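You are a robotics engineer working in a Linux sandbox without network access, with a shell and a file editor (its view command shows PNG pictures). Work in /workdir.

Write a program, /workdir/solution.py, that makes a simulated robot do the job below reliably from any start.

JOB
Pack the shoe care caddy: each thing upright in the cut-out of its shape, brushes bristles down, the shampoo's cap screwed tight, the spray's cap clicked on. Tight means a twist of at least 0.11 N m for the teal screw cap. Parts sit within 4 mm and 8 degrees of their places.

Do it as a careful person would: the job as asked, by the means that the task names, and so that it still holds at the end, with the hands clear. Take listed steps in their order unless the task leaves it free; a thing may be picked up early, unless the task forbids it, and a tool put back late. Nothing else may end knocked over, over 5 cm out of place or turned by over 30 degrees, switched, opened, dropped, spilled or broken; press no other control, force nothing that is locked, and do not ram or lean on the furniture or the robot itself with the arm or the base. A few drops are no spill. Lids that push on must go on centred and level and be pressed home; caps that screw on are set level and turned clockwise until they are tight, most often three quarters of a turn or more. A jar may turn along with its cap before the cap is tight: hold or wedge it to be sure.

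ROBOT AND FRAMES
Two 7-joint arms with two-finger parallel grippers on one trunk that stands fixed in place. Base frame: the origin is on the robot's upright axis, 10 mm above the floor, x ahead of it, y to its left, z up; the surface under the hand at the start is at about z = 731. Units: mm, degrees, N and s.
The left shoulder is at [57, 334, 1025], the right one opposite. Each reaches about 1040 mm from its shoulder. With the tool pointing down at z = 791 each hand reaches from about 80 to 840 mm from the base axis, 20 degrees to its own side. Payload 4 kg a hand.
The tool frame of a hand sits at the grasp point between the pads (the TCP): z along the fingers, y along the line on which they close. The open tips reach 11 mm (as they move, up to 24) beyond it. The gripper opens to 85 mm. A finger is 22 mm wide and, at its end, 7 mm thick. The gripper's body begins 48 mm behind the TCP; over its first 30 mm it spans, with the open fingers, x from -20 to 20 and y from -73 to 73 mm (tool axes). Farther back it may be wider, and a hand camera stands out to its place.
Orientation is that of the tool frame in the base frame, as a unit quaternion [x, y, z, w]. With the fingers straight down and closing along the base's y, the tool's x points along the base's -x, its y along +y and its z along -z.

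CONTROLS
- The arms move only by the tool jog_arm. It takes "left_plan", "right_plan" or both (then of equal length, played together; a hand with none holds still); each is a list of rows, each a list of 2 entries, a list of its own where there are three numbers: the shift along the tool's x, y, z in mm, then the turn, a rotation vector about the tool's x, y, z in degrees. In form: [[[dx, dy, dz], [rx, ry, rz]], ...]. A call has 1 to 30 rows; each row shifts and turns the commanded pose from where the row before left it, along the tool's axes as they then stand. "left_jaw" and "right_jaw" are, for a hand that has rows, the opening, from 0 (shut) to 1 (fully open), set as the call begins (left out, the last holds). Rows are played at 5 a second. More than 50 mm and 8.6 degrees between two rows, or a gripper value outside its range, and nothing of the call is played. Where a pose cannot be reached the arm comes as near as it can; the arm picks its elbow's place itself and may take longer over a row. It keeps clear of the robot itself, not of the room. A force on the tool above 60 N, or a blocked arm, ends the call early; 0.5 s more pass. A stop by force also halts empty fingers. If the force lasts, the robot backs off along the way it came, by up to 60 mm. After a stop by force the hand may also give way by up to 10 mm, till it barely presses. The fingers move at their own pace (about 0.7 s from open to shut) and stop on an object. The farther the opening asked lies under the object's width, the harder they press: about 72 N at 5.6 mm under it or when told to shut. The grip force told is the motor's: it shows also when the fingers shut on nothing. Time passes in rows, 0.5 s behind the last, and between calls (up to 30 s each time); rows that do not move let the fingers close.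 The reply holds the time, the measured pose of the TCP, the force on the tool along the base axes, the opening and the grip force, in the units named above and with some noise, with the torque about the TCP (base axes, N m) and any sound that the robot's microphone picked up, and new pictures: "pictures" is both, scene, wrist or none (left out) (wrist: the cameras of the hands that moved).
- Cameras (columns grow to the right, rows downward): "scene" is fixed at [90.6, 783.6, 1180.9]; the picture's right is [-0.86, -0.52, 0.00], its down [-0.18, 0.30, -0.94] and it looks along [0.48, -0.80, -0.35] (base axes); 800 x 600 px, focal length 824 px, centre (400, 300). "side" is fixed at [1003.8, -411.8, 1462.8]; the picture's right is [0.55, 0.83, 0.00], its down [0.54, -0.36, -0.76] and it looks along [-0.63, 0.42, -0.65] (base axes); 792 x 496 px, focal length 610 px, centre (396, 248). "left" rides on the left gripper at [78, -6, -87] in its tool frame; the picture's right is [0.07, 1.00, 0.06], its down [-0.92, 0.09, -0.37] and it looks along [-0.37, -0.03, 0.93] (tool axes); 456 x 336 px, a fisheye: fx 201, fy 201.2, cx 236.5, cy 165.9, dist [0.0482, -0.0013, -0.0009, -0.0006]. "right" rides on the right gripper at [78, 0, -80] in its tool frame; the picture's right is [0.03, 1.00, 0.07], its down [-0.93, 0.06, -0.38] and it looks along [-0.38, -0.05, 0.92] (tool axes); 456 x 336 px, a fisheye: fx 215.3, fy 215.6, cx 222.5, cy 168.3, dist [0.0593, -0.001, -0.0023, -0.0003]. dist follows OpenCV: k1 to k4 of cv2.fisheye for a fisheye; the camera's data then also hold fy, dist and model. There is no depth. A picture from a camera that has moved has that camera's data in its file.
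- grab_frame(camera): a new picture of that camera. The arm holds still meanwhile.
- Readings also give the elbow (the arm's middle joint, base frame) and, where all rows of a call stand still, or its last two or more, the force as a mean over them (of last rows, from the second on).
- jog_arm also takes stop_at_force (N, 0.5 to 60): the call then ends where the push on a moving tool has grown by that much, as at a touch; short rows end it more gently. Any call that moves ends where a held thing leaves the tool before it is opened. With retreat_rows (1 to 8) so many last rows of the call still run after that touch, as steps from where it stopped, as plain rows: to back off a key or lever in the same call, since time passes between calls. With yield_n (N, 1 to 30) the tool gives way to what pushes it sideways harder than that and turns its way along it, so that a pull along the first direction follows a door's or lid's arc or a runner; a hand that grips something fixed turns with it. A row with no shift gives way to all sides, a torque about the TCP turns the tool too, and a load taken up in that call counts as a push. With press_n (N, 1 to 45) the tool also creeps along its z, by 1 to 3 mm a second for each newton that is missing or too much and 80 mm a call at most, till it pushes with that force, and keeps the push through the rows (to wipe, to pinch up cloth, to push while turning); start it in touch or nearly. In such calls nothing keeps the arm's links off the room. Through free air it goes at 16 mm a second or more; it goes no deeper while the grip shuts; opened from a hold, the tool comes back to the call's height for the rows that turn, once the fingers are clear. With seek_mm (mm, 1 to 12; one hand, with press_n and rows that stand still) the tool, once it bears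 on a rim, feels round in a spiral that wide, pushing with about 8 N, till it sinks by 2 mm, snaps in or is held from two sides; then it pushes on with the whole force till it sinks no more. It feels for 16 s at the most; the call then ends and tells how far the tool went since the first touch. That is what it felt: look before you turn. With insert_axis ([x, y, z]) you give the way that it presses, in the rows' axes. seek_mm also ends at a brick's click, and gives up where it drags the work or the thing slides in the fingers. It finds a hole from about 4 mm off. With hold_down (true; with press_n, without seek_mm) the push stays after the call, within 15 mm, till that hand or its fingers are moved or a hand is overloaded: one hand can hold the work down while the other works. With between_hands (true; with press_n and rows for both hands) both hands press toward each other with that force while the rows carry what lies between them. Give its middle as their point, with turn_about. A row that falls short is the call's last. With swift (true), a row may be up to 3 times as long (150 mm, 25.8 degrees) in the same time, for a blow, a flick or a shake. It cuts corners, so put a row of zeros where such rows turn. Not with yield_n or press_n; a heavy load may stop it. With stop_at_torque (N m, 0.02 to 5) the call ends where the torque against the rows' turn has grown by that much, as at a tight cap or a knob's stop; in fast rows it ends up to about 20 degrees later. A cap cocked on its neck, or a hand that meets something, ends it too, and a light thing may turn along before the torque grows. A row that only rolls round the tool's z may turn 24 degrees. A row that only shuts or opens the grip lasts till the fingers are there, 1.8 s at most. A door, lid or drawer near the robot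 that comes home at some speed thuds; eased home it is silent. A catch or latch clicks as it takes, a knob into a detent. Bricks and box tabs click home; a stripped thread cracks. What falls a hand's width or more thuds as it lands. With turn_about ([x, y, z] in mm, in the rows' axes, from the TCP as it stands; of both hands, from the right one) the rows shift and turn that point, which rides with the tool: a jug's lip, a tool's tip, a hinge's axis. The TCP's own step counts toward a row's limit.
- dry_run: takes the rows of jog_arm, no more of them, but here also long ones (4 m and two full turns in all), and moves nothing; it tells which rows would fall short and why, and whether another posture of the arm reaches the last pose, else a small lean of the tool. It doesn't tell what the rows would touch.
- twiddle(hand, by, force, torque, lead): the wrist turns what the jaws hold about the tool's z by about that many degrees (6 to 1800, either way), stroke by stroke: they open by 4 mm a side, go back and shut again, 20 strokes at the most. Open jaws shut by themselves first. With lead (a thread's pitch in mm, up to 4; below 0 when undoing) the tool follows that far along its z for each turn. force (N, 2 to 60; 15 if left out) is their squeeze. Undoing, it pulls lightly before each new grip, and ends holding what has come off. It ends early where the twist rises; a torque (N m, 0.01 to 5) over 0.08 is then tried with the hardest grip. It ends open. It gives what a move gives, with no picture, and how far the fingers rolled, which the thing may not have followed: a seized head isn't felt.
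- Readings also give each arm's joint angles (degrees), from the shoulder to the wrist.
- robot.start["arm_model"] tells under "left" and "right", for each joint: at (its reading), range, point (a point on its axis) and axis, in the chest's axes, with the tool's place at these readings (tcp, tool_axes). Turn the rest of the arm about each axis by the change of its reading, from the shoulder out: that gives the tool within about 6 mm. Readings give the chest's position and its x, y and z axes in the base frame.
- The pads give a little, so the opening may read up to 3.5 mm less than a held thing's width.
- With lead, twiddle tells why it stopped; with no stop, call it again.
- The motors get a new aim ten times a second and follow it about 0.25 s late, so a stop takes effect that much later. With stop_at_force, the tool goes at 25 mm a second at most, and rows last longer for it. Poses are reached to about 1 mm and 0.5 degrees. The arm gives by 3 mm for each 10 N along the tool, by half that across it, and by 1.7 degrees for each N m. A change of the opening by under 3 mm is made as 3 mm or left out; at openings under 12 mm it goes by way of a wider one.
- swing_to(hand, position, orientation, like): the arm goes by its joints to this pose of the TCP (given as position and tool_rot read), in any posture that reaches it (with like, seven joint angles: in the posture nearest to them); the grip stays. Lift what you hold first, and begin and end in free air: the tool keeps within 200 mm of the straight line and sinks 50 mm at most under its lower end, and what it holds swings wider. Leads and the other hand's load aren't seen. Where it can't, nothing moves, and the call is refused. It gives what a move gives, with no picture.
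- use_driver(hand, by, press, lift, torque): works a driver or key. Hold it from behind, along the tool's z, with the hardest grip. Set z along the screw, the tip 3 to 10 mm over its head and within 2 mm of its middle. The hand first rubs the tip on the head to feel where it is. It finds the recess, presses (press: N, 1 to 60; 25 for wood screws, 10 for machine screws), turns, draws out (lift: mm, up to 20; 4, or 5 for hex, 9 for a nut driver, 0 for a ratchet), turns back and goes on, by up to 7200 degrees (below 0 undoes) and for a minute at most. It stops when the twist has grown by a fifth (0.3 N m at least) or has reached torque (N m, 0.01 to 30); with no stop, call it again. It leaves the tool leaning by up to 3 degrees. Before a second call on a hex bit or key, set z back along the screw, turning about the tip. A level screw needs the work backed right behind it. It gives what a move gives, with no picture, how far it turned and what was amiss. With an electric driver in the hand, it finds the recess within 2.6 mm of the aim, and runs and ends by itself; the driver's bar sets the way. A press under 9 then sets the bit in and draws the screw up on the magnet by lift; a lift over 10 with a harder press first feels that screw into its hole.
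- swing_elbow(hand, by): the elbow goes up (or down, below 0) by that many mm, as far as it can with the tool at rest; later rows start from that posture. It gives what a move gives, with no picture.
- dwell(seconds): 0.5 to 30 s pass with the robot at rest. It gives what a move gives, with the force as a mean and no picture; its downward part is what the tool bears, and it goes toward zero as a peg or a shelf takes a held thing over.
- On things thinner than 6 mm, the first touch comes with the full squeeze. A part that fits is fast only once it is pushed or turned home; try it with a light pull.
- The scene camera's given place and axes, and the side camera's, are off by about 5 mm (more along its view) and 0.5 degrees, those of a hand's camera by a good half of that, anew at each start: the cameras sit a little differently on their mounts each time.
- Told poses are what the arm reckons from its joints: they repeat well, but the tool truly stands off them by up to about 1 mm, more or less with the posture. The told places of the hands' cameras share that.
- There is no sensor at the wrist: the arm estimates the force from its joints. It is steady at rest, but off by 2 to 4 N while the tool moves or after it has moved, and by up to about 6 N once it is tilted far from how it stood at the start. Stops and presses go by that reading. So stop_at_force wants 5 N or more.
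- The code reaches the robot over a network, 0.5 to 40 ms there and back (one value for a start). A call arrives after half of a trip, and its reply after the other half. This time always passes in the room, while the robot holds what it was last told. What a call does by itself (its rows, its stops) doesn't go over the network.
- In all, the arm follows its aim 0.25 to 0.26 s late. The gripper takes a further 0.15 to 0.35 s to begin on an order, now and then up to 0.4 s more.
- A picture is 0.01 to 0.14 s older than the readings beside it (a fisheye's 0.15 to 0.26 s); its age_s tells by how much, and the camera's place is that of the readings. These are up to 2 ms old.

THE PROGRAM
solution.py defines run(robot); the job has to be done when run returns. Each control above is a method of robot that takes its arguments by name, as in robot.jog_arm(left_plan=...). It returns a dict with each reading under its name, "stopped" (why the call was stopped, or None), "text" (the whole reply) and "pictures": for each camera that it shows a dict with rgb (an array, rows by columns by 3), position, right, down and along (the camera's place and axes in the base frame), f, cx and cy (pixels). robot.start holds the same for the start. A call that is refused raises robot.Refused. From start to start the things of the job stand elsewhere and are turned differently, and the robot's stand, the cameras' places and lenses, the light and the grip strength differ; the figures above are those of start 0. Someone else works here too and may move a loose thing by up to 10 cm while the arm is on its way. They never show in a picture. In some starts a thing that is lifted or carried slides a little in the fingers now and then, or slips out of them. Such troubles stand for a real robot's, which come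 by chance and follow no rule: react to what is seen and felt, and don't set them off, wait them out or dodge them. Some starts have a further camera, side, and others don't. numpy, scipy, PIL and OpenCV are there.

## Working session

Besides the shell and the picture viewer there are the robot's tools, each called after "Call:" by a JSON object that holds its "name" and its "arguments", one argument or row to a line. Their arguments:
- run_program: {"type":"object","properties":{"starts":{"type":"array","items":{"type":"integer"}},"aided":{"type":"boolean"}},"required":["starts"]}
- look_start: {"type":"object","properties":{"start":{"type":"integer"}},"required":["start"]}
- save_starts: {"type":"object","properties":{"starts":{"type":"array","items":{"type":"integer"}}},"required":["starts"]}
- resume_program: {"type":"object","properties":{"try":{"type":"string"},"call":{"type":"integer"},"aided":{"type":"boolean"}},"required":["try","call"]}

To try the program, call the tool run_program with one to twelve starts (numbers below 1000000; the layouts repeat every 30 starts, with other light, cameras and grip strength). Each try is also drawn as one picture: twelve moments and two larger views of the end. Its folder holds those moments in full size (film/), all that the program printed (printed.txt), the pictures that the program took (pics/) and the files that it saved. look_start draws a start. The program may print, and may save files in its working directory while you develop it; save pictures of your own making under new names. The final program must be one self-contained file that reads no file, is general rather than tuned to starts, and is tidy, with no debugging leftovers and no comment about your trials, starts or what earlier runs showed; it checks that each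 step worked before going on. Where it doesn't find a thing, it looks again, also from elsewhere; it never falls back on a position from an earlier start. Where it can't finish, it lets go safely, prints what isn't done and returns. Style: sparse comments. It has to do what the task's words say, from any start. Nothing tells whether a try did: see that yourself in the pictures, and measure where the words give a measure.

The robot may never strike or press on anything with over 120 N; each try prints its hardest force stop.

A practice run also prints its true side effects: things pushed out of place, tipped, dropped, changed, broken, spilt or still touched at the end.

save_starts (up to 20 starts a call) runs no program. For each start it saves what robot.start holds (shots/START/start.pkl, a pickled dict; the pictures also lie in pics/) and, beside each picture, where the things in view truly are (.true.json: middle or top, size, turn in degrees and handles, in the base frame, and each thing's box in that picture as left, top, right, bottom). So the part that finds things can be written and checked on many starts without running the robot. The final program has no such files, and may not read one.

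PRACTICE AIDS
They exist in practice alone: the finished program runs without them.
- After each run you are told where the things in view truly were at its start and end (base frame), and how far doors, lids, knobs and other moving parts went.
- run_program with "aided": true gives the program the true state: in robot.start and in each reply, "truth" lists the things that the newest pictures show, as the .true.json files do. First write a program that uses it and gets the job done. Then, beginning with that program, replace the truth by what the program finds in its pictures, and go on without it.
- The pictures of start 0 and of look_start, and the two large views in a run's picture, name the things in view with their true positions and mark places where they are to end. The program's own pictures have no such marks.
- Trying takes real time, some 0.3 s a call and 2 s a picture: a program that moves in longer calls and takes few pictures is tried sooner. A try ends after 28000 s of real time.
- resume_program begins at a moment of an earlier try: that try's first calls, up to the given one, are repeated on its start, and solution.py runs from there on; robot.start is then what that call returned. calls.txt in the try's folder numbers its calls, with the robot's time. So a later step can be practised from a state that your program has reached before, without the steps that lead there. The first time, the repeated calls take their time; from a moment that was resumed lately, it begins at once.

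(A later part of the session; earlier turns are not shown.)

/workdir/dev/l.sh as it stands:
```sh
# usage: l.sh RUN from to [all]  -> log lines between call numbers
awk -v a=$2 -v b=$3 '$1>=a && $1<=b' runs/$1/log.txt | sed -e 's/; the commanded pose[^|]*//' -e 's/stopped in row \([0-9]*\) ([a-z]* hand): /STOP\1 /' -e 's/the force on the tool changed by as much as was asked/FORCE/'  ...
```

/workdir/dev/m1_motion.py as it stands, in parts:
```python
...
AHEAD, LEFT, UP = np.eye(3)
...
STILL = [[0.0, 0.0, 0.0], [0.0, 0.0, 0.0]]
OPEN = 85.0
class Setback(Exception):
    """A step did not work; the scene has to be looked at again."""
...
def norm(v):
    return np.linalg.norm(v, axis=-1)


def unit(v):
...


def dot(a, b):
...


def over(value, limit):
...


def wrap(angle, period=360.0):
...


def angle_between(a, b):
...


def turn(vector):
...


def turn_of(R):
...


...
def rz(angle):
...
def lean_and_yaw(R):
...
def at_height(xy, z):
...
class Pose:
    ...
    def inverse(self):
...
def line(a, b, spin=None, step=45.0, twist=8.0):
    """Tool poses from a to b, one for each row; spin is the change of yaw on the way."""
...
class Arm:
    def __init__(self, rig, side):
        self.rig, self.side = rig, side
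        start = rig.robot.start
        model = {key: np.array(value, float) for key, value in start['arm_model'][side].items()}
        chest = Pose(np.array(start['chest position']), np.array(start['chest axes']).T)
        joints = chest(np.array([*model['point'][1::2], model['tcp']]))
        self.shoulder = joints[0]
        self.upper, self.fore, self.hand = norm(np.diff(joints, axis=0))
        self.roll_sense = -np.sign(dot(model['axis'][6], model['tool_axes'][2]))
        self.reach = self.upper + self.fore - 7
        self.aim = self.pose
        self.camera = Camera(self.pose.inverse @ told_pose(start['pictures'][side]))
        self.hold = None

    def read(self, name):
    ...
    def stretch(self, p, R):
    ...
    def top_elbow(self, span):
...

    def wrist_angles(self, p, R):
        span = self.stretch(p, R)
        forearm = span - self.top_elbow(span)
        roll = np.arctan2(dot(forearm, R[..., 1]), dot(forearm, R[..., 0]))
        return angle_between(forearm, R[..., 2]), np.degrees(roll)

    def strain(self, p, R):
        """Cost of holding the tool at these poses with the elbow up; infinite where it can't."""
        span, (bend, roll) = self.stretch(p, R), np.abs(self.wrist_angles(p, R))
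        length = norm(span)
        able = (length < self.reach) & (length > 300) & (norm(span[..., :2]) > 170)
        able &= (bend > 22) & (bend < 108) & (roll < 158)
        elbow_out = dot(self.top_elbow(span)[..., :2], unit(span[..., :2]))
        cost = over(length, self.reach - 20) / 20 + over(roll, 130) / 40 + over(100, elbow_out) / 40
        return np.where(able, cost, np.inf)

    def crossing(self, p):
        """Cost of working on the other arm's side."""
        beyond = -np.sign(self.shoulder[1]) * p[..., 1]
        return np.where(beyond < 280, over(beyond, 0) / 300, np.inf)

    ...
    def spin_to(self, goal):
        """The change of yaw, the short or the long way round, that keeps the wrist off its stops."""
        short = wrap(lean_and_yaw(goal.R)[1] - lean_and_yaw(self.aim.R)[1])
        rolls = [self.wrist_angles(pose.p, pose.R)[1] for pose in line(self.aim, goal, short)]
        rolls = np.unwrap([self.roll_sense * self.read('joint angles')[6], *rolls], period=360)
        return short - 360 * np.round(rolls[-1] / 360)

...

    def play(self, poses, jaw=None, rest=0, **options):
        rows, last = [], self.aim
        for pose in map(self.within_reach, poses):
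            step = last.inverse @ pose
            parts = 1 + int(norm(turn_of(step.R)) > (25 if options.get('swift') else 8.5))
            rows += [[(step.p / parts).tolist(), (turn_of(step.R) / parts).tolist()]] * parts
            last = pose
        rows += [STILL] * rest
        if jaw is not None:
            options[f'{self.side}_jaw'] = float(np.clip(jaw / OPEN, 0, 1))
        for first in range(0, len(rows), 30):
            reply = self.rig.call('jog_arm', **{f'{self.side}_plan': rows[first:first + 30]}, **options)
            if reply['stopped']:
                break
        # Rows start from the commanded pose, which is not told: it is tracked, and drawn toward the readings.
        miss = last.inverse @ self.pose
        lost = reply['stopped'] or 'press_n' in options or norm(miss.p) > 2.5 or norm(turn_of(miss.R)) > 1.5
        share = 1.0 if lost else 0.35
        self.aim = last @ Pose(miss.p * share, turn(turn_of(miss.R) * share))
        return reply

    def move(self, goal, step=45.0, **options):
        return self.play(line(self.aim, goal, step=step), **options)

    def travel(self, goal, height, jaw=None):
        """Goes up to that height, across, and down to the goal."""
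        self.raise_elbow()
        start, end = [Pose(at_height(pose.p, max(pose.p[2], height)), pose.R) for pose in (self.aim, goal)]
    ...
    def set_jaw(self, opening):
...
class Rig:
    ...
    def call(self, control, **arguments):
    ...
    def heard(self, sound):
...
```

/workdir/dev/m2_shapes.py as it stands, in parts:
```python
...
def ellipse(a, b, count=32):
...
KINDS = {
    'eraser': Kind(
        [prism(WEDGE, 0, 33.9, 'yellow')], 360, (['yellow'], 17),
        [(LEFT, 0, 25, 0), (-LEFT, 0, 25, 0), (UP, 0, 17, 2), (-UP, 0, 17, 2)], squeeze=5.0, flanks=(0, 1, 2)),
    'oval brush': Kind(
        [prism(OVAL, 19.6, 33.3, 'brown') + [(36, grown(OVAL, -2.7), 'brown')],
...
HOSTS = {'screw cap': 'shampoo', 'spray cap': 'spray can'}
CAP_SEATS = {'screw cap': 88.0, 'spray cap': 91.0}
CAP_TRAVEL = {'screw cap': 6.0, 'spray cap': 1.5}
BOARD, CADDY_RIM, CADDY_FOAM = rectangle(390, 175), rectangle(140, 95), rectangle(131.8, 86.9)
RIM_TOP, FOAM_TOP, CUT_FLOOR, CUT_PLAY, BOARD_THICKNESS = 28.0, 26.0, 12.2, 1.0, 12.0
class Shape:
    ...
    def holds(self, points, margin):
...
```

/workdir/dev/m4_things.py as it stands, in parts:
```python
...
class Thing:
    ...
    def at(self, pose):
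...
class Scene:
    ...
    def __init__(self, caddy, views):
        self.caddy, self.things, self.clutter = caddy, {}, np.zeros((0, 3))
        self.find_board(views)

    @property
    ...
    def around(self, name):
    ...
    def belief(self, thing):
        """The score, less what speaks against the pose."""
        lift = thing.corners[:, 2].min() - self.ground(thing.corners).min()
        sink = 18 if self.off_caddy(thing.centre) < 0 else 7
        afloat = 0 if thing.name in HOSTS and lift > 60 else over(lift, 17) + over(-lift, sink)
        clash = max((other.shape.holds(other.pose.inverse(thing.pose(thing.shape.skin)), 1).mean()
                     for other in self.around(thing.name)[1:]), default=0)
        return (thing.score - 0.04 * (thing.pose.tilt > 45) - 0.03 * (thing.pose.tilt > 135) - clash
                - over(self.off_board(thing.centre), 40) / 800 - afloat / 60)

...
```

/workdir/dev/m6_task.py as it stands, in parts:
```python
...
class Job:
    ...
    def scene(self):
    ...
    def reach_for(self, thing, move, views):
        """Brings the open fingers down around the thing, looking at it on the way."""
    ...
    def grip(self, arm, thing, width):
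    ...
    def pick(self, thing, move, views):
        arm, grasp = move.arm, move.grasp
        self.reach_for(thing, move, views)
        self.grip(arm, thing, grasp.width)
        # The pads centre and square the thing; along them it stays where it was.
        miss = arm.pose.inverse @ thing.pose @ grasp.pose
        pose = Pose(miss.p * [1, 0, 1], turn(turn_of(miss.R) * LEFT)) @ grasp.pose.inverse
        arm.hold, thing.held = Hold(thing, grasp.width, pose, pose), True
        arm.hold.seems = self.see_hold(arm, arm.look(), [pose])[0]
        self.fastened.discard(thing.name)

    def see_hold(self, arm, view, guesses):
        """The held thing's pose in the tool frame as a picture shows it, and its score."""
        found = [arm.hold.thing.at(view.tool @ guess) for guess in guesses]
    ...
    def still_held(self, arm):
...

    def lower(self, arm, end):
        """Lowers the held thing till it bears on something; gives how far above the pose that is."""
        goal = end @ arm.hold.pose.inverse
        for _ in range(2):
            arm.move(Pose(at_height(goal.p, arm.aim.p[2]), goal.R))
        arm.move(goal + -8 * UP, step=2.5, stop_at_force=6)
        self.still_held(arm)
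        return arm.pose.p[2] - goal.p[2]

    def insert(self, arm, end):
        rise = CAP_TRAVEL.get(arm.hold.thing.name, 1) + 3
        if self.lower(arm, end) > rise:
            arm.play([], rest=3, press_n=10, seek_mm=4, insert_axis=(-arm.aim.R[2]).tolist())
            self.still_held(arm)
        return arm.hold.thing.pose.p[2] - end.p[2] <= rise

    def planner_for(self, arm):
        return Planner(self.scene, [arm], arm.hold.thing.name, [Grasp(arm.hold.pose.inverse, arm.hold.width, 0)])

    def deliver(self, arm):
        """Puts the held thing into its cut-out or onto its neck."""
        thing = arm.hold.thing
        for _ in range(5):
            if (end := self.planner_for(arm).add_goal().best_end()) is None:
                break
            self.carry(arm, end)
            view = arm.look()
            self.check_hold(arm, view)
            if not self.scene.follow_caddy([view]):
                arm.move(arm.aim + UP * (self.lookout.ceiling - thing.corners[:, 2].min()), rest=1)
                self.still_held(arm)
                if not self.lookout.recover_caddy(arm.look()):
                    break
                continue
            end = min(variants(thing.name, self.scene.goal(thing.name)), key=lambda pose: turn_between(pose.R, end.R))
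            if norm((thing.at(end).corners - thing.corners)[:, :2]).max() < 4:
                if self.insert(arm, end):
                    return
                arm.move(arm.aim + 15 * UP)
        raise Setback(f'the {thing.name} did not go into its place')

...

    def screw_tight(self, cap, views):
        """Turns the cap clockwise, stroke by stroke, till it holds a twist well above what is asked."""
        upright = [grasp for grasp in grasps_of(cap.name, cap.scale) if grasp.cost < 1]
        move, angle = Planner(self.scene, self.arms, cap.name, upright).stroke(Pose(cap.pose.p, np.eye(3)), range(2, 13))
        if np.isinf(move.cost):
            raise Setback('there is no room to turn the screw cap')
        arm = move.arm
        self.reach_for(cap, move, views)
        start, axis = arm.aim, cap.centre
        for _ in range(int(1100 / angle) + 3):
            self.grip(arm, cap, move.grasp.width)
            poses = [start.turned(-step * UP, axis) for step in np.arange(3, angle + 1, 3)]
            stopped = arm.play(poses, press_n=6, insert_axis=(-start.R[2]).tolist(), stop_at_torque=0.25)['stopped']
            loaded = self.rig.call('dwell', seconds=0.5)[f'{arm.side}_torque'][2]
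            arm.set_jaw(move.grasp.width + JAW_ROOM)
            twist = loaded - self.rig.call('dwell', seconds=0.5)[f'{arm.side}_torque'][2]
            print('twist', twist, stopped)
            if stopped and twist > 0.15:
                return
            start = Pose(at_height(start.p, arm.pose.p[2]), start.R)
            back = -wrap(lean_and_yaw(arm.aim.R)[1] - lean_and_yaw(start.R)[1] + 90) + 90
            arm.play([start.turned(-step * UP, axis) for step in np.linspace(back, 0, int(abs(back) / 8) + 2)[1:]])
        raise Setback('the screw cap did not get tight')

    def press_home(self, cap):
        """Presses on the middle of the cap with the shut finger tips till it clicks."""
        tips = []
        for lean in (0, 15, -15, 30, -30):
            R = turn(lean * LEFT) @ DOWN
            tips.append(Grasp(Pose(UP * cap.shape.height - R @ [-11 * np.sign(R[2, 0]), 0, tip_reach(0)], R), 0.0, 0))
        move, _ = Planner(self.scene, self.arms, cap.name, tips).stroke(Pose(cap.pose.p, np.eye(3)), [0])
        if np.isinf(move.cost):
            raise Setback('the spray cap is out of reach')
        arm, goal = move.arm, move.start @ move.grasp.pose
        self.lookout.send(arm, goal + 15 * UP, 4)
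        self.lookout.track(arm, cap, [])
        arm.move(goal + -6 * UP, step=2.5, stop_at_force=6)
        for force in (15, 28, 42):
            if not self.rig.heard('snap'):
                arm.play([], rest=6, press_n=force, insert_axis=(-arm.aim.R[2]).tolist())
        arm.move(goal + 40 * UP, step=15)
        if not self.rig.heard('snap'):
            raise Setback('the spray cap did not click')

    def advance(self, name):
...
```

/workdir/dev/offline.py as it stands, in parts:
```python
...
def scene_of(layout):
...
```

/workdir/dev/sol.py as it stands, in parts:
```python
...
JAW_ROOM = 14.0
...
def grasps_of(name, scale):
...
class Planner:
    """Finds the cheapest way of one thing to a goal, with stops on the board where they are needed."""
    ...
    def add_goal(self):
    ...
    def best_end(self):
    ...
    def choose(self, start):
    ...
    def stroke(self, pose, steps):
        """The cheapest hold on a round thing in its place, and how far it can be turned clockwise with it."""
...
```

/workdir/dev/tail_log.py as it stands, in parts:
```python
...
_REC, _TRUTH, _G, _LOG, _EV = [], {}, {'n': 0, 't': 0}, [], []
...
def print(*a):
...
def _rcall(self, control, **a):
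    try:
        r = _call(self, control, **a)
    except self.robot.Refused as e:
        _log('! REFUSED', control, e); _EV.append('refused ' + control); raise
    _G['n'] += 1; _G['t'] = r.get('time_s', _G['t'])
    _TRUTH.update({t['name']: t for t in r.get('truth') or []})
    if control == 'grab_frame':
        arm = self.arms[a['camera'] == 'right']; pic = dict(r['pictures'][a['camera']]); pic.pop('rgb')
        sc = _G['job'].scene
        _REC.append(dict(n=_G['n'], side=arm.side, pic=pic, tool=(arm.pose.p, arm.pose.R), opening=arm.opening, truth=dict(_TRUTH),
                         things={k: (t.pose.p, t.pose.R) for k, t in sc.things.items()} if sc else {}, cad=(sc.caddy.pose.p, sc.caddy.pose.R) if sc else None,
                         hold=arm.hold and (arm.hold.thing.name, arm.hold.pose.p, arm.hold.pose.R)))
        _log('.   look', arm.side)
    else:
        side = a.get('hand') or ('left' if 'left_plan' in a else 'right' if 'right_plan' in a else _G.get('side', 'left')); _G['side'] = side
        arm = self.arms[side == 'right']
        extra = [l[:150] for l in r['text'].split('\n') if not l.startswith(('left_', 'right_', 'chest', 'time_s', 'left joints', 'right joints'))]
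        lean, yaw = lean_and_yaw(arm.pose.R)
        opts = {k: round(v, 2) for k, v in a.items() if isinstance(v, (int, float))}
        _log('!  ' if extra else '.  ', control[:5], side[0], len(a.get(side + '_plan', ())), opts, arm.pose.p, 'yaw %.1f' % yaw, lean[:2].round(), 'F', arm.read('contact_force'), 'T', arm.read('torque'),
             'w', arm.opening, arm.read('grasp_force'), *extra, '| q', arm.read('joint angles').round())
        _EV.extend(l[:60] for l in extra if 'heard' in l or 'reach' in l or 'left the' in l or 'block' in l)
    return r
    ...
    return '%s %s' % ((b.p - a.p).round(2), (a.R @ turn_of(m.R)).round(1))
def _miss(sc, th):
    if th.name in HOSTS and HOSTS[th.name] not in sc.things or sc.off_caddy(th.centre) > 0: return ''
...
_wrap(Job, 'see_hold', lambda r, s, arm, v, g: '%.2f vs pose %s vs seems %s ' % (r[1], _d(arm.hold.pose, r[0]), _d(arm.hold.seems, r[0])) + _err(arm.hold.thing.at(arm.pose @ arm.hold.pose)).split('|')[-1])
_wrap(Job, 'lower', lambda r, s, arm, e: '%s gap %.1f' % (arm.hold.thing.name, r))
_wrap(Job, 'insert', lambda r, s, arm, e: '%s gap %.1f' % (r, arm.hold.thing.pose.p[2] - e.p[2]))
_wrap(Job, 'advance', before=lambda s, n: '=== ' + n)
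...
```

```bash
cd /workdir && grep -h -i -A1 "twid" runs/00[678]*/printed.txt | cut -c1-330 | head -24; sh dev/l.sh 013_start0 826 833 all | cut -c1-330
```

```text
twiddle [124.4, 131.7, 827.3] yaw 152.2 F [1.2, 0.0, 1.0] [1.23, -0.03, 0.74] T [0.1, 0.24, 0.06] w 0.0 52.0 t 156.9 the jaws are shut, and hold nothing ['fingers rolled: 0.0', 'strokes: 0', 'stopped: the jaws are shut, and hold nothing']
TRUE {'name': 'teal screw cap', 'centre': [416.0, -35.0, 752.0], 'size': [27.0, 27.0, 19.0], 'yaw': -123.0, 'tilt': 0, 'foot_top_z': [743.0, 762.0]} {'name': 'shoe care caddy', 'centre': [548.0, 15.0, 758.0], 'size': [288.0, 195.0, 29.0], 'yaw': -77.0, 'tilt': 0, 'foot_top_z': [743.0, 772.0]}
--
twiddle [579.3, 118.7, 878.1] yaw 42.2 F [-0.5, -0.6, 0.2] T [0.08, -0.03, 0.1] w 39.1 0.0 t 110.9 ['fingers rolled: 400.0', 'strokes: 3']
TRUE teal screw cap [578.0, 119.0, 858.0] -171.0 0 [848.0, 867.0] caddy [548.0, 15.0, 758.0] -77.0 bottle -79.0
--
twiddle [577.8, 81.8, 902.8] yaw 58.0 F [2.2, 0.3, 0.4] T [0.04, 0.35, -0.1] w 39.2 0.1 t 110.5 ['fingers rolled: 400.0', 'strokes: 3']
TRUE teal screw cap [578.0, 82.0, 877.0] 42.0 0 [868.0, 887.0] caddy [528.0, -15.0, 777.0] -88.0 bottle 91.0
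--
twiddle [596.4, 31.9, 888.1] yaw 168.2 F [0.3, -0.2, 0.7] T [-0.1, 0.2, -0.09] w 39.6 0.1 t 99.5 ['fingers rolled: 709.0', 'strokes: 6', 'stopped: the twist at the wrist rose to the torque asked for']
TRUE teal screw cap [597.0, 32.0, 868.0] 160.0 0 [858.0, 877.0] caddy [564.0, -72.0, 770.0] -78.0 bottle 100.0
twiddle [596.8, 32.0, 888.2] yaw 163.1 F [-1.3, -0.2, 0.0] T [-0.11, -0.17, 0.12] w 39.6 0.0 t 111.3 ['fingers rolled: 2.0', 'strokes: 2', 'stopped: the twist at the wrist rose to the torque asked for']
TRUE teal screw cap [597.0, 32.0, 868.0] 161.0 0 [858.0, 877.0] caddy [564.0, -72.0, 770.0] -78.0 bottle 102.0
--
twiddle [578.9, 120.3, 876.6] yaw 166.9 F [-0.4, -1.1, 1.8] T [0.01, -0.18, 0.01] w 39.5 0.0 t 103.0 ['fingers rolled: 716.0', 'strokes: 6', 'stopped: the twist at the wrist rose to the torque asked for']
TRUE teal screw cap [580.0, 119.0, 856.0] -15.0 0 [846.0, 865.0] caddy [527.0, 24.0, 758.0] -90.0 bottle -88.0
twiddle [579.5, 120.2, 876.4] yaw 154.0 F [0.3, -2.9, 2.7] T [0.38, -0.19, -0.06] w 39.5 0.0 t 115.4 ['fingers rolled: 3.0', 'strokes: 2', 'stopped: the twist at the wrist rose to the torque asked for']
TRUE teal screw cap [580.0, 119.0, 856.0] -29.0 0 [846.0, 865.0] caddy [507.0, 39.0, 758.0] -103.0 bottle -102.0
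 826 1338.6 < see_hold 0.77 vs pose [-0.17 0.39 -1.76] [-0. -1.4 -0. ] vs seems [ 0.09 0.06 -0.89] [0. 0. 0.] err [ 0.6 -1. -1.5] tilt 0 yaw 0.0
 826 1338.6 < refit 0.99 n 1 [541.45 17.92 770.68] yaw 104.12
 827 1339.5 . jog_a r 1 {} [588.3 50.4 922.2] yaw 104.3 [-0. -0.] F [-0.3 1. 1.9] T [-0.16 -0.03 -0.06] w 40.3 15.5 
 828 1340.2 . jog_a r 1 {} [588.3 50.4 922.2] yaw 104.3 [-0. -0.] F [-0.3 0.8 1.8] T [-0.15 -0.03 -0.07] w 40.3 15.5 
 829 1343.9 ! jog_a r 19 {stop_at_force: 6} [588.7 50.4 889.8] yaw 104.3 [0. 0.] F [-0.9 -1.3 4.4] T [ 0.14 -0.44 0.07] w 41.0 22.2 STOP16 FORCE
 829 1343.9 < lower spray cap gap 5.8
 830 1346.1 ! jog_a r 3 {press_n: 10, seek_mm: 4} [588.7 50.8 882.6] yaw 104.3 [ 0. -0.] F [-1.8 1.7 2.7] T [-0.33 -0.4 0. ] w 41.0 21.6 the right tool went since the first touch: [0.0, 0.3, -0.7] heard: snap STOP3 it sank and bears again, or is held from two sides
 830 1346.1 < insert True gap -1.4
 831 1347.4 . jog_a r 2 {right_jaw: 0.65} [588.7 50.8 882.5] yaw 104.3 [ 0. -0.] F [-2. 1.8 2.1] T [-0.31 -0.37 0. ] w 55.5 0.0 
 832 1348.5 . jog_a r 3 {} [589.3 50.6 934.4] yaw 104.3 [ 0. -0.] F [0.3 1.2 0.1] T [-0.18 0.11 0.01] w 55.5 0.1 
 832 1348.5 > advance === spray cap
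 833 1354.4 . jog_a r 24 {right_jaw: 1.0} [633.8 30.4 981.2] yaw -120.3 [-21. -21.] F [0.3 1.9 1.1] T [-0.2 0.12 -0.06] w 85.1 0.1 
```

```bash
cd /workdir && cat > dev/ed.py <<'EOF'
def sub(path, old, new):
    s = open('/workdir/dev/' + path).read()
    assert s.count(old) == 1, (path, s.count(old), old[:60])
    open('/workdir/dev/' + path, 'w').write(s.replace(old, new))
def between(path, first, nxt, new):
    s = open('/workdir/dev/' + path).read()
    assert s.count(first) == 1, (path, s.count(first), first)
    a = s.index(first); b = s.index(nxt, a + 1) if nxt else len(s)
    open('/workdir/dev/' + path, 'w').write(s[:a] + new + s[b:])
EOF
cd dev && python - <<'EOF'
from ed import *
between('m1_motion.py', '    def wrist_angles', '    def crossing', '''    def wrist_angles(self, p, R):
        """The forearm's twist, the wrist's bend and the hand's roll, with the elbow up."""
        span = self.stretch(p, R)
        forearm = span - self.top_elbow(span)
        twist = angle_between(np.cross(span, forearm), np.cross(forearm, R[..., 2]))
        roll = np.arctan2(dot(forearm, R[..., 1]), dot(forearm, R[..., 0]))
        return twist, angle_between(forearm, R[..., 2]), np.degrees(roll)

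    def strain(self, p, R):
        """Cost of holding the tool at these poses; infinite where the arm can't."""
        span, (twist, bend, roll) = self.stretch(p, R), np.abs(self.wrist_angles(p, R))
        length = norm(span)
        able = (length < self.reach) & (length > 300) & (norm(span[..., :2]) > 170)
        able &= (bend > 22) & (bend < 108) & (bend * np.cos(np.radians(twist)) > 14) & (roll < 158)
        elbow_out = dot(self.top_elbow(span)[..., :2], unit(span[..., :2]))
        cost = over(length, self.reach - 20) / 20 + over(roll, 130) / 40 + over(100, elbow_out) / 40
        return np.where(able, cost, np.inf)

''')
sub('m1_motion.py', 'self.wrist_angles(pose.p, pose.R)[1]', 'self.wrist_angles(pose.p, pose.R)[2]')
sub('m1_motion.py', '''        self.aim = self.pose
        self.camera''', '''        self.aim, self.aim_known = self.pose, True
        self.camera''')
between('m1_motion.py', '    def play', '    def move', '''    def play(self, poses, jaw=None, rest=0, **options):
        rows, last = [], self.aim
        for pose in map(self.within_reach, poses):
            for part in line(last, pose, step=49, twist=8.5):
                step, last = last.inverse @ part, part
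                rows.append([step.p.tolist(), turn_of(step.R).tolist()])
        rows += [STILL] * rest
        if jaw is not None:
            options[f'{self.side}_jaw'] = float(np.clip(jaw / OPEN, 0, 1))
        for first in range(0, len(rows), 30):
            reply = self.rig.call('jog_arm', **{f'{self.side}_plan': rows[first:first + 30]}, **options)
            if reply['stopped']:
                self.aim, self.aim_known = self.pose, True
                return reply
        # Rows start from the commanded pose, which is not told: it is tracked, and drawn toward the readings.
        miss, share = last.inverse @ self.pose, min(norm(rows).sum() / 12, 0.6)
        if share > 0.3 and not self.aim_known or norm(miss.p) > 2.5 or norm(turn_of(miss.R)) > 1.5:
            share, self.aim_known = 1.0, True
        self.aim = last @ Pose(miss.p * share, turn(turn_of(miss.R) * share))
        self.aim_known &= 'press_n' not in options
        return reply

    def press(self, force, poses=(), rest=0, **options):
        """Pushes straight down with that force."""
        return self.play(poses, rest=rest, press_n=force, insert_axis=(-self.aim.R[2]).tolist(), **options)

''')
sub('m2_shapes.py', "CAP_TRAVEL = {'screw cap': 6.0, 'spray cap': 1.5}", "CAP_TRAVEL = {'screw cap': 6.0, 'spray cap': 4.5}")
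sub('m4_things.py', '''        self.caddy, self.things, self.clutter = caddy, {}, np.zeros((0, 3))
''', '''        self.caddy, self.things, self.clutter = caddy, {}, np.zeros((0, 3))
        self.capped = set()
''')
sub('m4_things.py', '''        clash = max((other.shape.holds(other.pose.inverse(thing.pose(thing.shape.skin)), 1).mean()
                     for other in self.around(thing.name)[1:]), default=0)
''', '''        joined = [{cap, HOSTS[cap]} for cap in self.capped]
        clash = max((other.shape.holds(other.pose.inverse(thing.pose(thing.shape.skin)), 1).mean()
                     for other in self.around(thing.name)[1:] if {thing.name, other.name} not in joined), default=0)
''')
sub('m6_task.py', '''        self.fastened.discard(thing.name)

''', '''        self.fastened.discard(thing.name)
        self.scene.capped.discard(thing.name)

''')
between('m6_task.py', '    def lower', '    def planner_for', '''    def lower(self, arm, end):
        """Lowers the held thing from where it was carried to, till it bears on something."""
        goal = end @ arm.hold.pose.inverse
        for _ in range(2):
            arm.move(Pose(at_height(goal.p, arm.aim.p[2] - 4), goal.R), stop_at_force=6)
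        arm.move(goal + -8 * UP, step=1.5, stop_at_force=6)
        self.still_held(arm)

    def insert(self, arm, end, spread):
        """Lowers the held thing into its seat, trying all round where it meets the rim."""
        thing = arm.hold.thing
        rise = CAP_TRAVEL.get(thing.name, 1) + 3
        for hop in at_height([(0, 0), *ellipse(spread, spread, 5)[[0, 2, 4, 1, 3]]], 0):
            self.lower(arm, end + rz(lean_and_yaw(arm.aim.R)[1]) @ hop)
            if thing.name == 'spray cap' and thing.pose.p[2] - end.p[2] < 15 and not self.rig.heard('snap'):
                arm.press(10, rest=2)
                self.still_held(arm)
            if thing.pose.p[2] - end.p[2] <= rise:
                return True
            arm.move(arm.aim + 12 * UP)
        return False

''')
sub('m6_task.py', '''        for _ in range(5):
            if (end := self.planner_for(arm).add_goal().best_end()) is None:''', '''        for spread in (1.0, -1.3, 1.9, -1.9, 2.6):
            if (end := self.planner_for(arm).add_goal().best_end()) is None:''')
sub('m6_task.py', '''            if norm((thing.at(end).corners - thing.corners)[:, :2]).max() < 4:
                if self.insert(arm, end):
                    return
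                arm.move(arm.aim + 15 * UP)
''', '''            if norm((thing.at(end).corners - thing.corners)[:, :2]).max() < 4 and self.insert(arm, end, spread):
                self.scene.capped |= {thing.name} & HOSTS.keys()
                return
''')
between('m6_task.py', '    def screw_tight', '    def press_home', '''    def holds_twist(self, arm, axis, width, angle):
        """Winds the wrist up a little more, and reads how much torque goes away as the fingers open."""
        arm.move(arm.aim.turned(-angle * UP, axis), rest=2)
        loaded = arm.read('torque')[2]
        arm.set_jaw(width + JAW_ROOM)
        return loaded - arm.read('torque')[2] > 0.16

    def screw_tight(self, cap, views):
        """Turns the cap clockwise, stroke by stroke, till it holds a twist well above what is asked."""
        upright = [grasp for grasp in grasps_of(cap.name, cap.scale) if grasp.cost < 1]
        move, angle = Planner(self.scene, self.arms, cap.name, upright).stroke(Pose(cap.pose.p, np.eye(3)), range(2, 13))
        if np.isinf(move.cost):
            raise Setback('there is no room to turn the screw cap')
        arm, width, stops = move.arm, move.grasp.width, 0
        self.reach_for(cap, move, views)
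        start, axis = cap.pose @ move.grasp.pose, cap.centre
        lowest = start.p[2] - over(cap.pose.p[2], self.scene.goal(cap.name).p[2])
        for _ in range(int(1100 / angle) + 6):
            self.grip(arm, cap, width)
            poses = [start.turned(-step * UP, axis) for step in np.arange(3, angle + 1, 3)]
            if arm.press(6, poses, stop_at_torque=0.3)['stopped']:
                stops += 1
                if self.holds_twist(arm, axis, width, min(2 + stops, 6)):
                    return
            else:
                arm.set_jaw(width + JAW_ROOM)
            turned = 90 - wrap(lean_and_yaw(arm.aim.R)[1] - lean_and_yaw(start.R)[1] + 90)
            start = Pose(at_height(start.p, max(start.p[2] - PITCH * turned / 360, lowest)), start.R)
            arm.play([start.turned(-step * UP, axis) + 3 * UP for step in np.linspace(turned, 0, int(abs(turned) / 8) + 2)])
            arm.move(start)
        raise Setback('the screw cap did not get tight')

''')
sub('m2_shapes.py', "BOARD, CADDY_RIM", "PITCH = 3.0\nBOARD, CADDY_RIM")
sub('m6_task.py', '''        arm.move(goal + -6 * UP, step=2.5, stop_at_force=6)
        for force in (15, 28, 42):
            if not self.rig.heard('snap'):
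                arm.play([], rest=6, press_n=force, insert_axis=(-arm.aim.R[2]).tolist())
        arm.move(goal + 40 * UP, step=15)
        if not self.rig.heard('snap'):
            raise Setback('the spray cap did not click')
''', '''        if not arm.move(goal + -4 * UP, step=1.5, stop_at_force=6)['stopped']:
            raise Setback('the fingers did not meet the spray cap')
        for force in (18, 30, 44):
            if not self.rig.heard('snap'):
                arm.press(force, rest=6)
        arm.move(goal + 40 * UP, step=15)
        if not self.rig.heard('snap'):
            raise Setback('the spray cap did not click')
''')
sub('tail_log.py', "lambda r, s, arm, e: '%s gap %.1f' % (arm.hold.thing.name, r))", "lambda r, s, arm, e: _gap(arm, e))")
sub('tail_log.py', "lambda r, s, arm, e: '%s gap %.1f' % (r, arm.hold.thing.pose.p[2] - e.p[2]))", "lambda r, s, arm, e, sp: '%s gap %.1f' % (r, arm.hold.thing.pose.p[2] - e.p[2]))\n_wrap(Job, 'holds_twist', lambda r, s, arm, *a: (_EV.append('twist %.2f' % (_G['T'][-2] - _G['T'][-1])), r))\n_wrap(Job, 'press_home', before=lambda s, c: _EV.append('press home'))")
sub('tail_log.py', "def _miss(sc, th):", '''def _gap(arm, e):
    gap = arm.hold.thing.pose.p[2] - e.p[2]
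    if gap > CAP_TRAVEL.get(arm.hold.thing.name, 1) + 3 or gap < -3: _EV.append('%s gap %.0f' % (arm.hold.thing.name[-6:], gap))
    return '%s gap %.1f off %s' % (arm.hold.thing.name, gap, (arm.hold.thing.pose.p - e.p)[:2])
def _miss(sc, th):''')
sub('tail_log.py', "        lean, yaw = lean_and_yaw(arm.pose.R)\n", "        lean, yaw = lean_and_yaw(arm.pose.R); _G.setdefault('T', []).append(arm.read('torque')[2])\n")
EOF
cat > t_plan.py <<'EOF'
from offline import *
for L in eval(sys.argv[1]):
    sc,rig=scene_of(L); sc.capped=set(); out=[]; t=time.time()
    for name in KINDS:
        if name not in sc.things: continue
        goal=sc.goal(name); txt=name[-5:]
        for k in range(4):
            m=Planner(sc,rig.arms,name).add_goal().choose(sc.things[name].pose)
            if not np.isfinite(m.cost): txt+=' NONE'; sc.things[name].pose=goal; break
            l=lambda P:angle_between((P@m.grasp.pose).R[:,2],-UP)
            txt+=' %s%.1f'%(m.arm.side[0],m.cost)+('(%.0f/%.0f)'%(l(m.start),l(m.end)) if l(m.start)+l(m.end)>1 else '')
            sc.things[name].pose=m.end
            if norm(m.end.p-goal.p)<1: break
        if k or m.cost>2 or len(sys.argv)>2: out.append(txt)
    print(L,'%.0fs'%(time.time()-t),' | '.join(out),flush=True)
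EOF
cd .. && python dev/build.py dev/tail_log.py && export OMP_NUM_THREADS=1 OPENBLAS_NUM_THREADS=1 && (python dev/t_plan.py 'range(0,15)' > /tmp/a.txt 2>&1 & python dev/t_plan.py 'range(15,30)' > /tmp/b.txt 2>&1; wait; cat /tmp/a.txt /tmp/b.txt)
```

```text
solution.py 1909 lines
0 2s brush r2.7
1 7s raser r2.2 | brush l3.1(15/15) | brush l3.4 | ampoo l20.4(15/15) l9.5(45/45) l0.2 | w cap r2.0 | y can r2.1(15/15)
2 2s raser r3.4(15/15) | brush r4.0(15/15) | x tin l2.6 | acket r2.2(15/15) | y cap r2.1(15/15)
3 3s brush r2.0 | x tin l4.9(15/15) | stick l2.6(15/15) | ampoo l2.1 | w cap l3.0(15/15) | y can r2.1(15/15) | y cap r2.2(15/15)
4 2s brush l2.9(15/15) | brush l7.1(15/15) | ampoo l2.8(15/15) | w cap l3.7(15/15)
5 3s x tin l3.6(15/15) | stick l6.3 r0.2 | y can r2.1(15/15) | y cap r2.1(15/15)
6 5s brush r8.5 | acket r16.9(45/45) l0.9
7 2s brush r4.0 | w cap r2.7
8 3s brush l2.2 | brush r2.6 | stick l6.0(30/30) | ampoo l6.3(15/15) | w cap l3.6(15/15) | y can r2.1(15/15) | y cap r2.0(15/15)
9 2s brush r2.2 | x tin r4.1(15/15)
10 12s brush r2.5 | w cap l24.4(21/15) l12.8(45/45) l0.5
11 3s brush NONE | brush r2.8 | stick l2.1(15/15) | acket l7.4(30/30) | y can r2.8(15/15) | y cap r2.5(15/15)
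12 3s brush l2.4(15/15) | stick r6.1(30/30) | acket r2.4(15/15) | ampoo r3.5(15/15) | w cap r3.7(15/15) | y can r2.1(15/15) | y cap r2.0(15/15)
13 2s brush r2.6
14 1s 
15 2s stick l2.4(15/15) | y can r2.1(15/15) | y cap r2.0(15/15)
16 2s brush l3.9(15/15) | brush r3.2 | stick r3.3(15/15) | ampoo r6.5(30/30) | w cap l3.4(15/15) | y can r2.2(15/15) | y cap r2.5(15/15)
17 3s brush l3.0(15/15) | brush r7.7(15/15) | ampoo l9.5 r4.4(15/15) | w cap l6.7(30/30) | y can r2.0(15/15) | y cap r2.1(15/15)
18 3s raser r7.9(15/15)
19 5s raser r8.8(15/15) r0.5 | brush r2.6 | x tin r4.8(5/15) | stick l2.0 | y cap r4.6(9/15)
20 2s brush l4.0(15/15) | brush r2.8 | stick l2.4(15/15) | y cap r2.0(15/15)
21 4s brush l5.7 r0.3 | brush r7.7(15/15) | x tin l3.6(15/15) | w cap l4.4(15/15)
22 2s brush l4.0(15/15) | brush r2.6 | ampoo r2.2 | w cap r3.8(15/15) | y cap r2.1(15/15)
23 4s brush r4.4 | x tin l4.4(15/15) | stick l2.6(15/15) | acket r16.2(45/45) r0.2 | w cap l3.2(15/15) | y can r2.1(15/15) | y cap r2.1(15/15)
24 2s brush r2.7 | w cap l3.2(15/15)
25 2s raser r3.0(15/15) | brush r4.2(15/15) | x tin l4.0(15/15) | acket r2.2(15/15)
26 2s raser l3.9(6/15) | stick l2.4(15/15)
27 1s brush r2.5 | stick l2.5(15/15)
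28 2s raser r2.7(15/15)
29 4s brush l2.7(15/15) | brush r7.9(15/15) | acket r18.2(45/45) l0.3 | ampoo l6.7(15/15) | w cap l2.8
```

Call:
{"name": "run_program", "arguments": {
  "starts": [8],
  "aided": true
}}

```text
start 8: the program ran to its end; ended at 2236 s after 1149 calls; force stops 0; side effects: none; picture: runs/015_start8/film.png
truly, at the start (base frame, mm): shoe care caddy middle [698.0, -73.0, 696.0], turned -97.0 degrees; shoe shampoo bottle middle [699.0, 192.0, 729.0], turned 106.0 degrees; rain guard spray can middle [549.0, -407.0, 736.0], turned -150.0 degrees; whitener stick middle [788.0, 128.0, 719.0], turned -53.0 degrees; red lace packet middle [761.0, -273.0, 709.0], turned -45.0 degrees; long sole brush middle [541.0, -260.0, 699.0], turned 35.0 degrees; oval soft brush middle [582.0, 139.0, 699.0], turned 139.0 degrees; yellow suede eraser middle [499.0, 110.0, 698.0], turned -152.0 degrees; leather wax tin middle [506.0, 11.0, 697.0], turned 147.0 degrees; teal screw cap middle [589.0, 221.0, 691.0], turned -1.0 degrees; white spray cap middle [654.0, -403.0, 697.0], turned -89.0 degrees; red brush pot middle [758.0, 479.0, 714.0], turned 90.0 degrees; green brush pot middle [801.0, 373.0, 714.0], turned 50.0 degrees; dish soap flip lid middle [888.0, 379.0, 920.0], turned to 88.0 degrees (shut 0.0, open 150.0); care kit work board middle [645.0, -57.0, 677.0], turned -90.0 degrees; dish soap bottle middle [901.0, 394.0, 787.0], turned -129.0 degrees
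truly, at the end (base frame, mm): shoe care caddy middle [698.0, -70.0, 696.0], turned -98.0 degrees; shoe shampoo bottle middle [757.0, 8.0, 740.0], turned 79.0 degrees; rain guard spray can middle [748.0, -60.0, 747.0], turned 70.0 degrees; whitener stick middle [741.0, -115.0, 730.0], turned -98.0 degrees; red lace packet middle [733.0, -169.0, 720.0], turned -98.0 degrees; long sole brush middle [656.0, -8.0, 710.0], turned 82.0 degrees; oval soft brush middle [708.0, 1.0, 710.0], turned 82.0 degrees; yellow suede eraser middle [693.0, -83.0, 710.0], turned -98.0 degrees; leather wax tin middle [652.0, -149.0, 708.0], turned 140.0 degrees; teal screw cap middle [757.0, 8.0, 784.0], turned 34.0 degrees; white spray cap middle [748.0, -60.0, 792.0], turned 38.0 degrees; care kit work board middle [645.0, -58.0, 677.0], turned -90.0 degrees; red brush pot middle [758.0, 479.0, 714.0], turned 90.0 degrees; white left trainer tongue middle [976.0, -105.0, 803.0], turned to 45.9 degrees (shut 0.0, open 150.0)
truly, parts that move: dish soap flip lid turns from 0 (shut) to 150 (open) degrees: 88 at the start, 88 to 88 on the way, 88 at the end; white left trainer tongue turns from 0 (shut) to 150 (open) degrees: 45.9 at the start, 45.9 to 45.9 on the way, 45.9 at the end
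calls 1149 t 2236 real 1986 cpu 51 | eraser gap 10 | 227 SETBACK the lace packet is no longer where it was | hampoo gap 4 | hampoo gap 4 | hampoo gap 4 | hampoo gap 4 | hampoo gap 4 | hampoo gap 4 | twist 0.02 | twist 0.05 | twist 0.55 | press home | heard: snap | stopped in row 3 (right hand): the held thing left the tool; | 595 SETBACK the spray can was not found | 666 SETBACK the spray can was not found | 737 SETBACK the spray can was not found | 812 SETBACK the spray can was not found | 893 SETBACK the spray can was not found | 974 SETBACK the spray can was not found | 1055 SETBACK the spray can was not found | 1149 SETBACK the spray can was not found | lf.advance, name)
    ~~~~~~~~~~~~^^^^^^^^^^^^^^^^^^^^^^^^^^
  File "solution.py", line 1770, in attempt
    step(*arguments)
    ~~~~^^^^^^^^^^^^
  File "solution.py", line 1860, in g
    r = f(self, *a, **k)
  File "solution.py", line 1742, in advance
    thing, views = self.lookout.locate(name)
                   ~~~~~~~~~~~~~~~~~~~^^^^^^
  File "solution.py", line 1494, in locate
    raise Setback(f'the {name} was not found')
          ~~~~~~~^^^^^^^^^^^^^^^^^^^^^^^^^^^^^
  File "solution.py", line 1892, in _sinit
    if _G['setbacks'] > _LIMIT: raise RuntimeError('too many setbacks')
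                                ^^^^^^^^^^^^^^^^^^^^^^^^^^^^^^^^^^^^^^^
RuntimeError: too many setbacks
```

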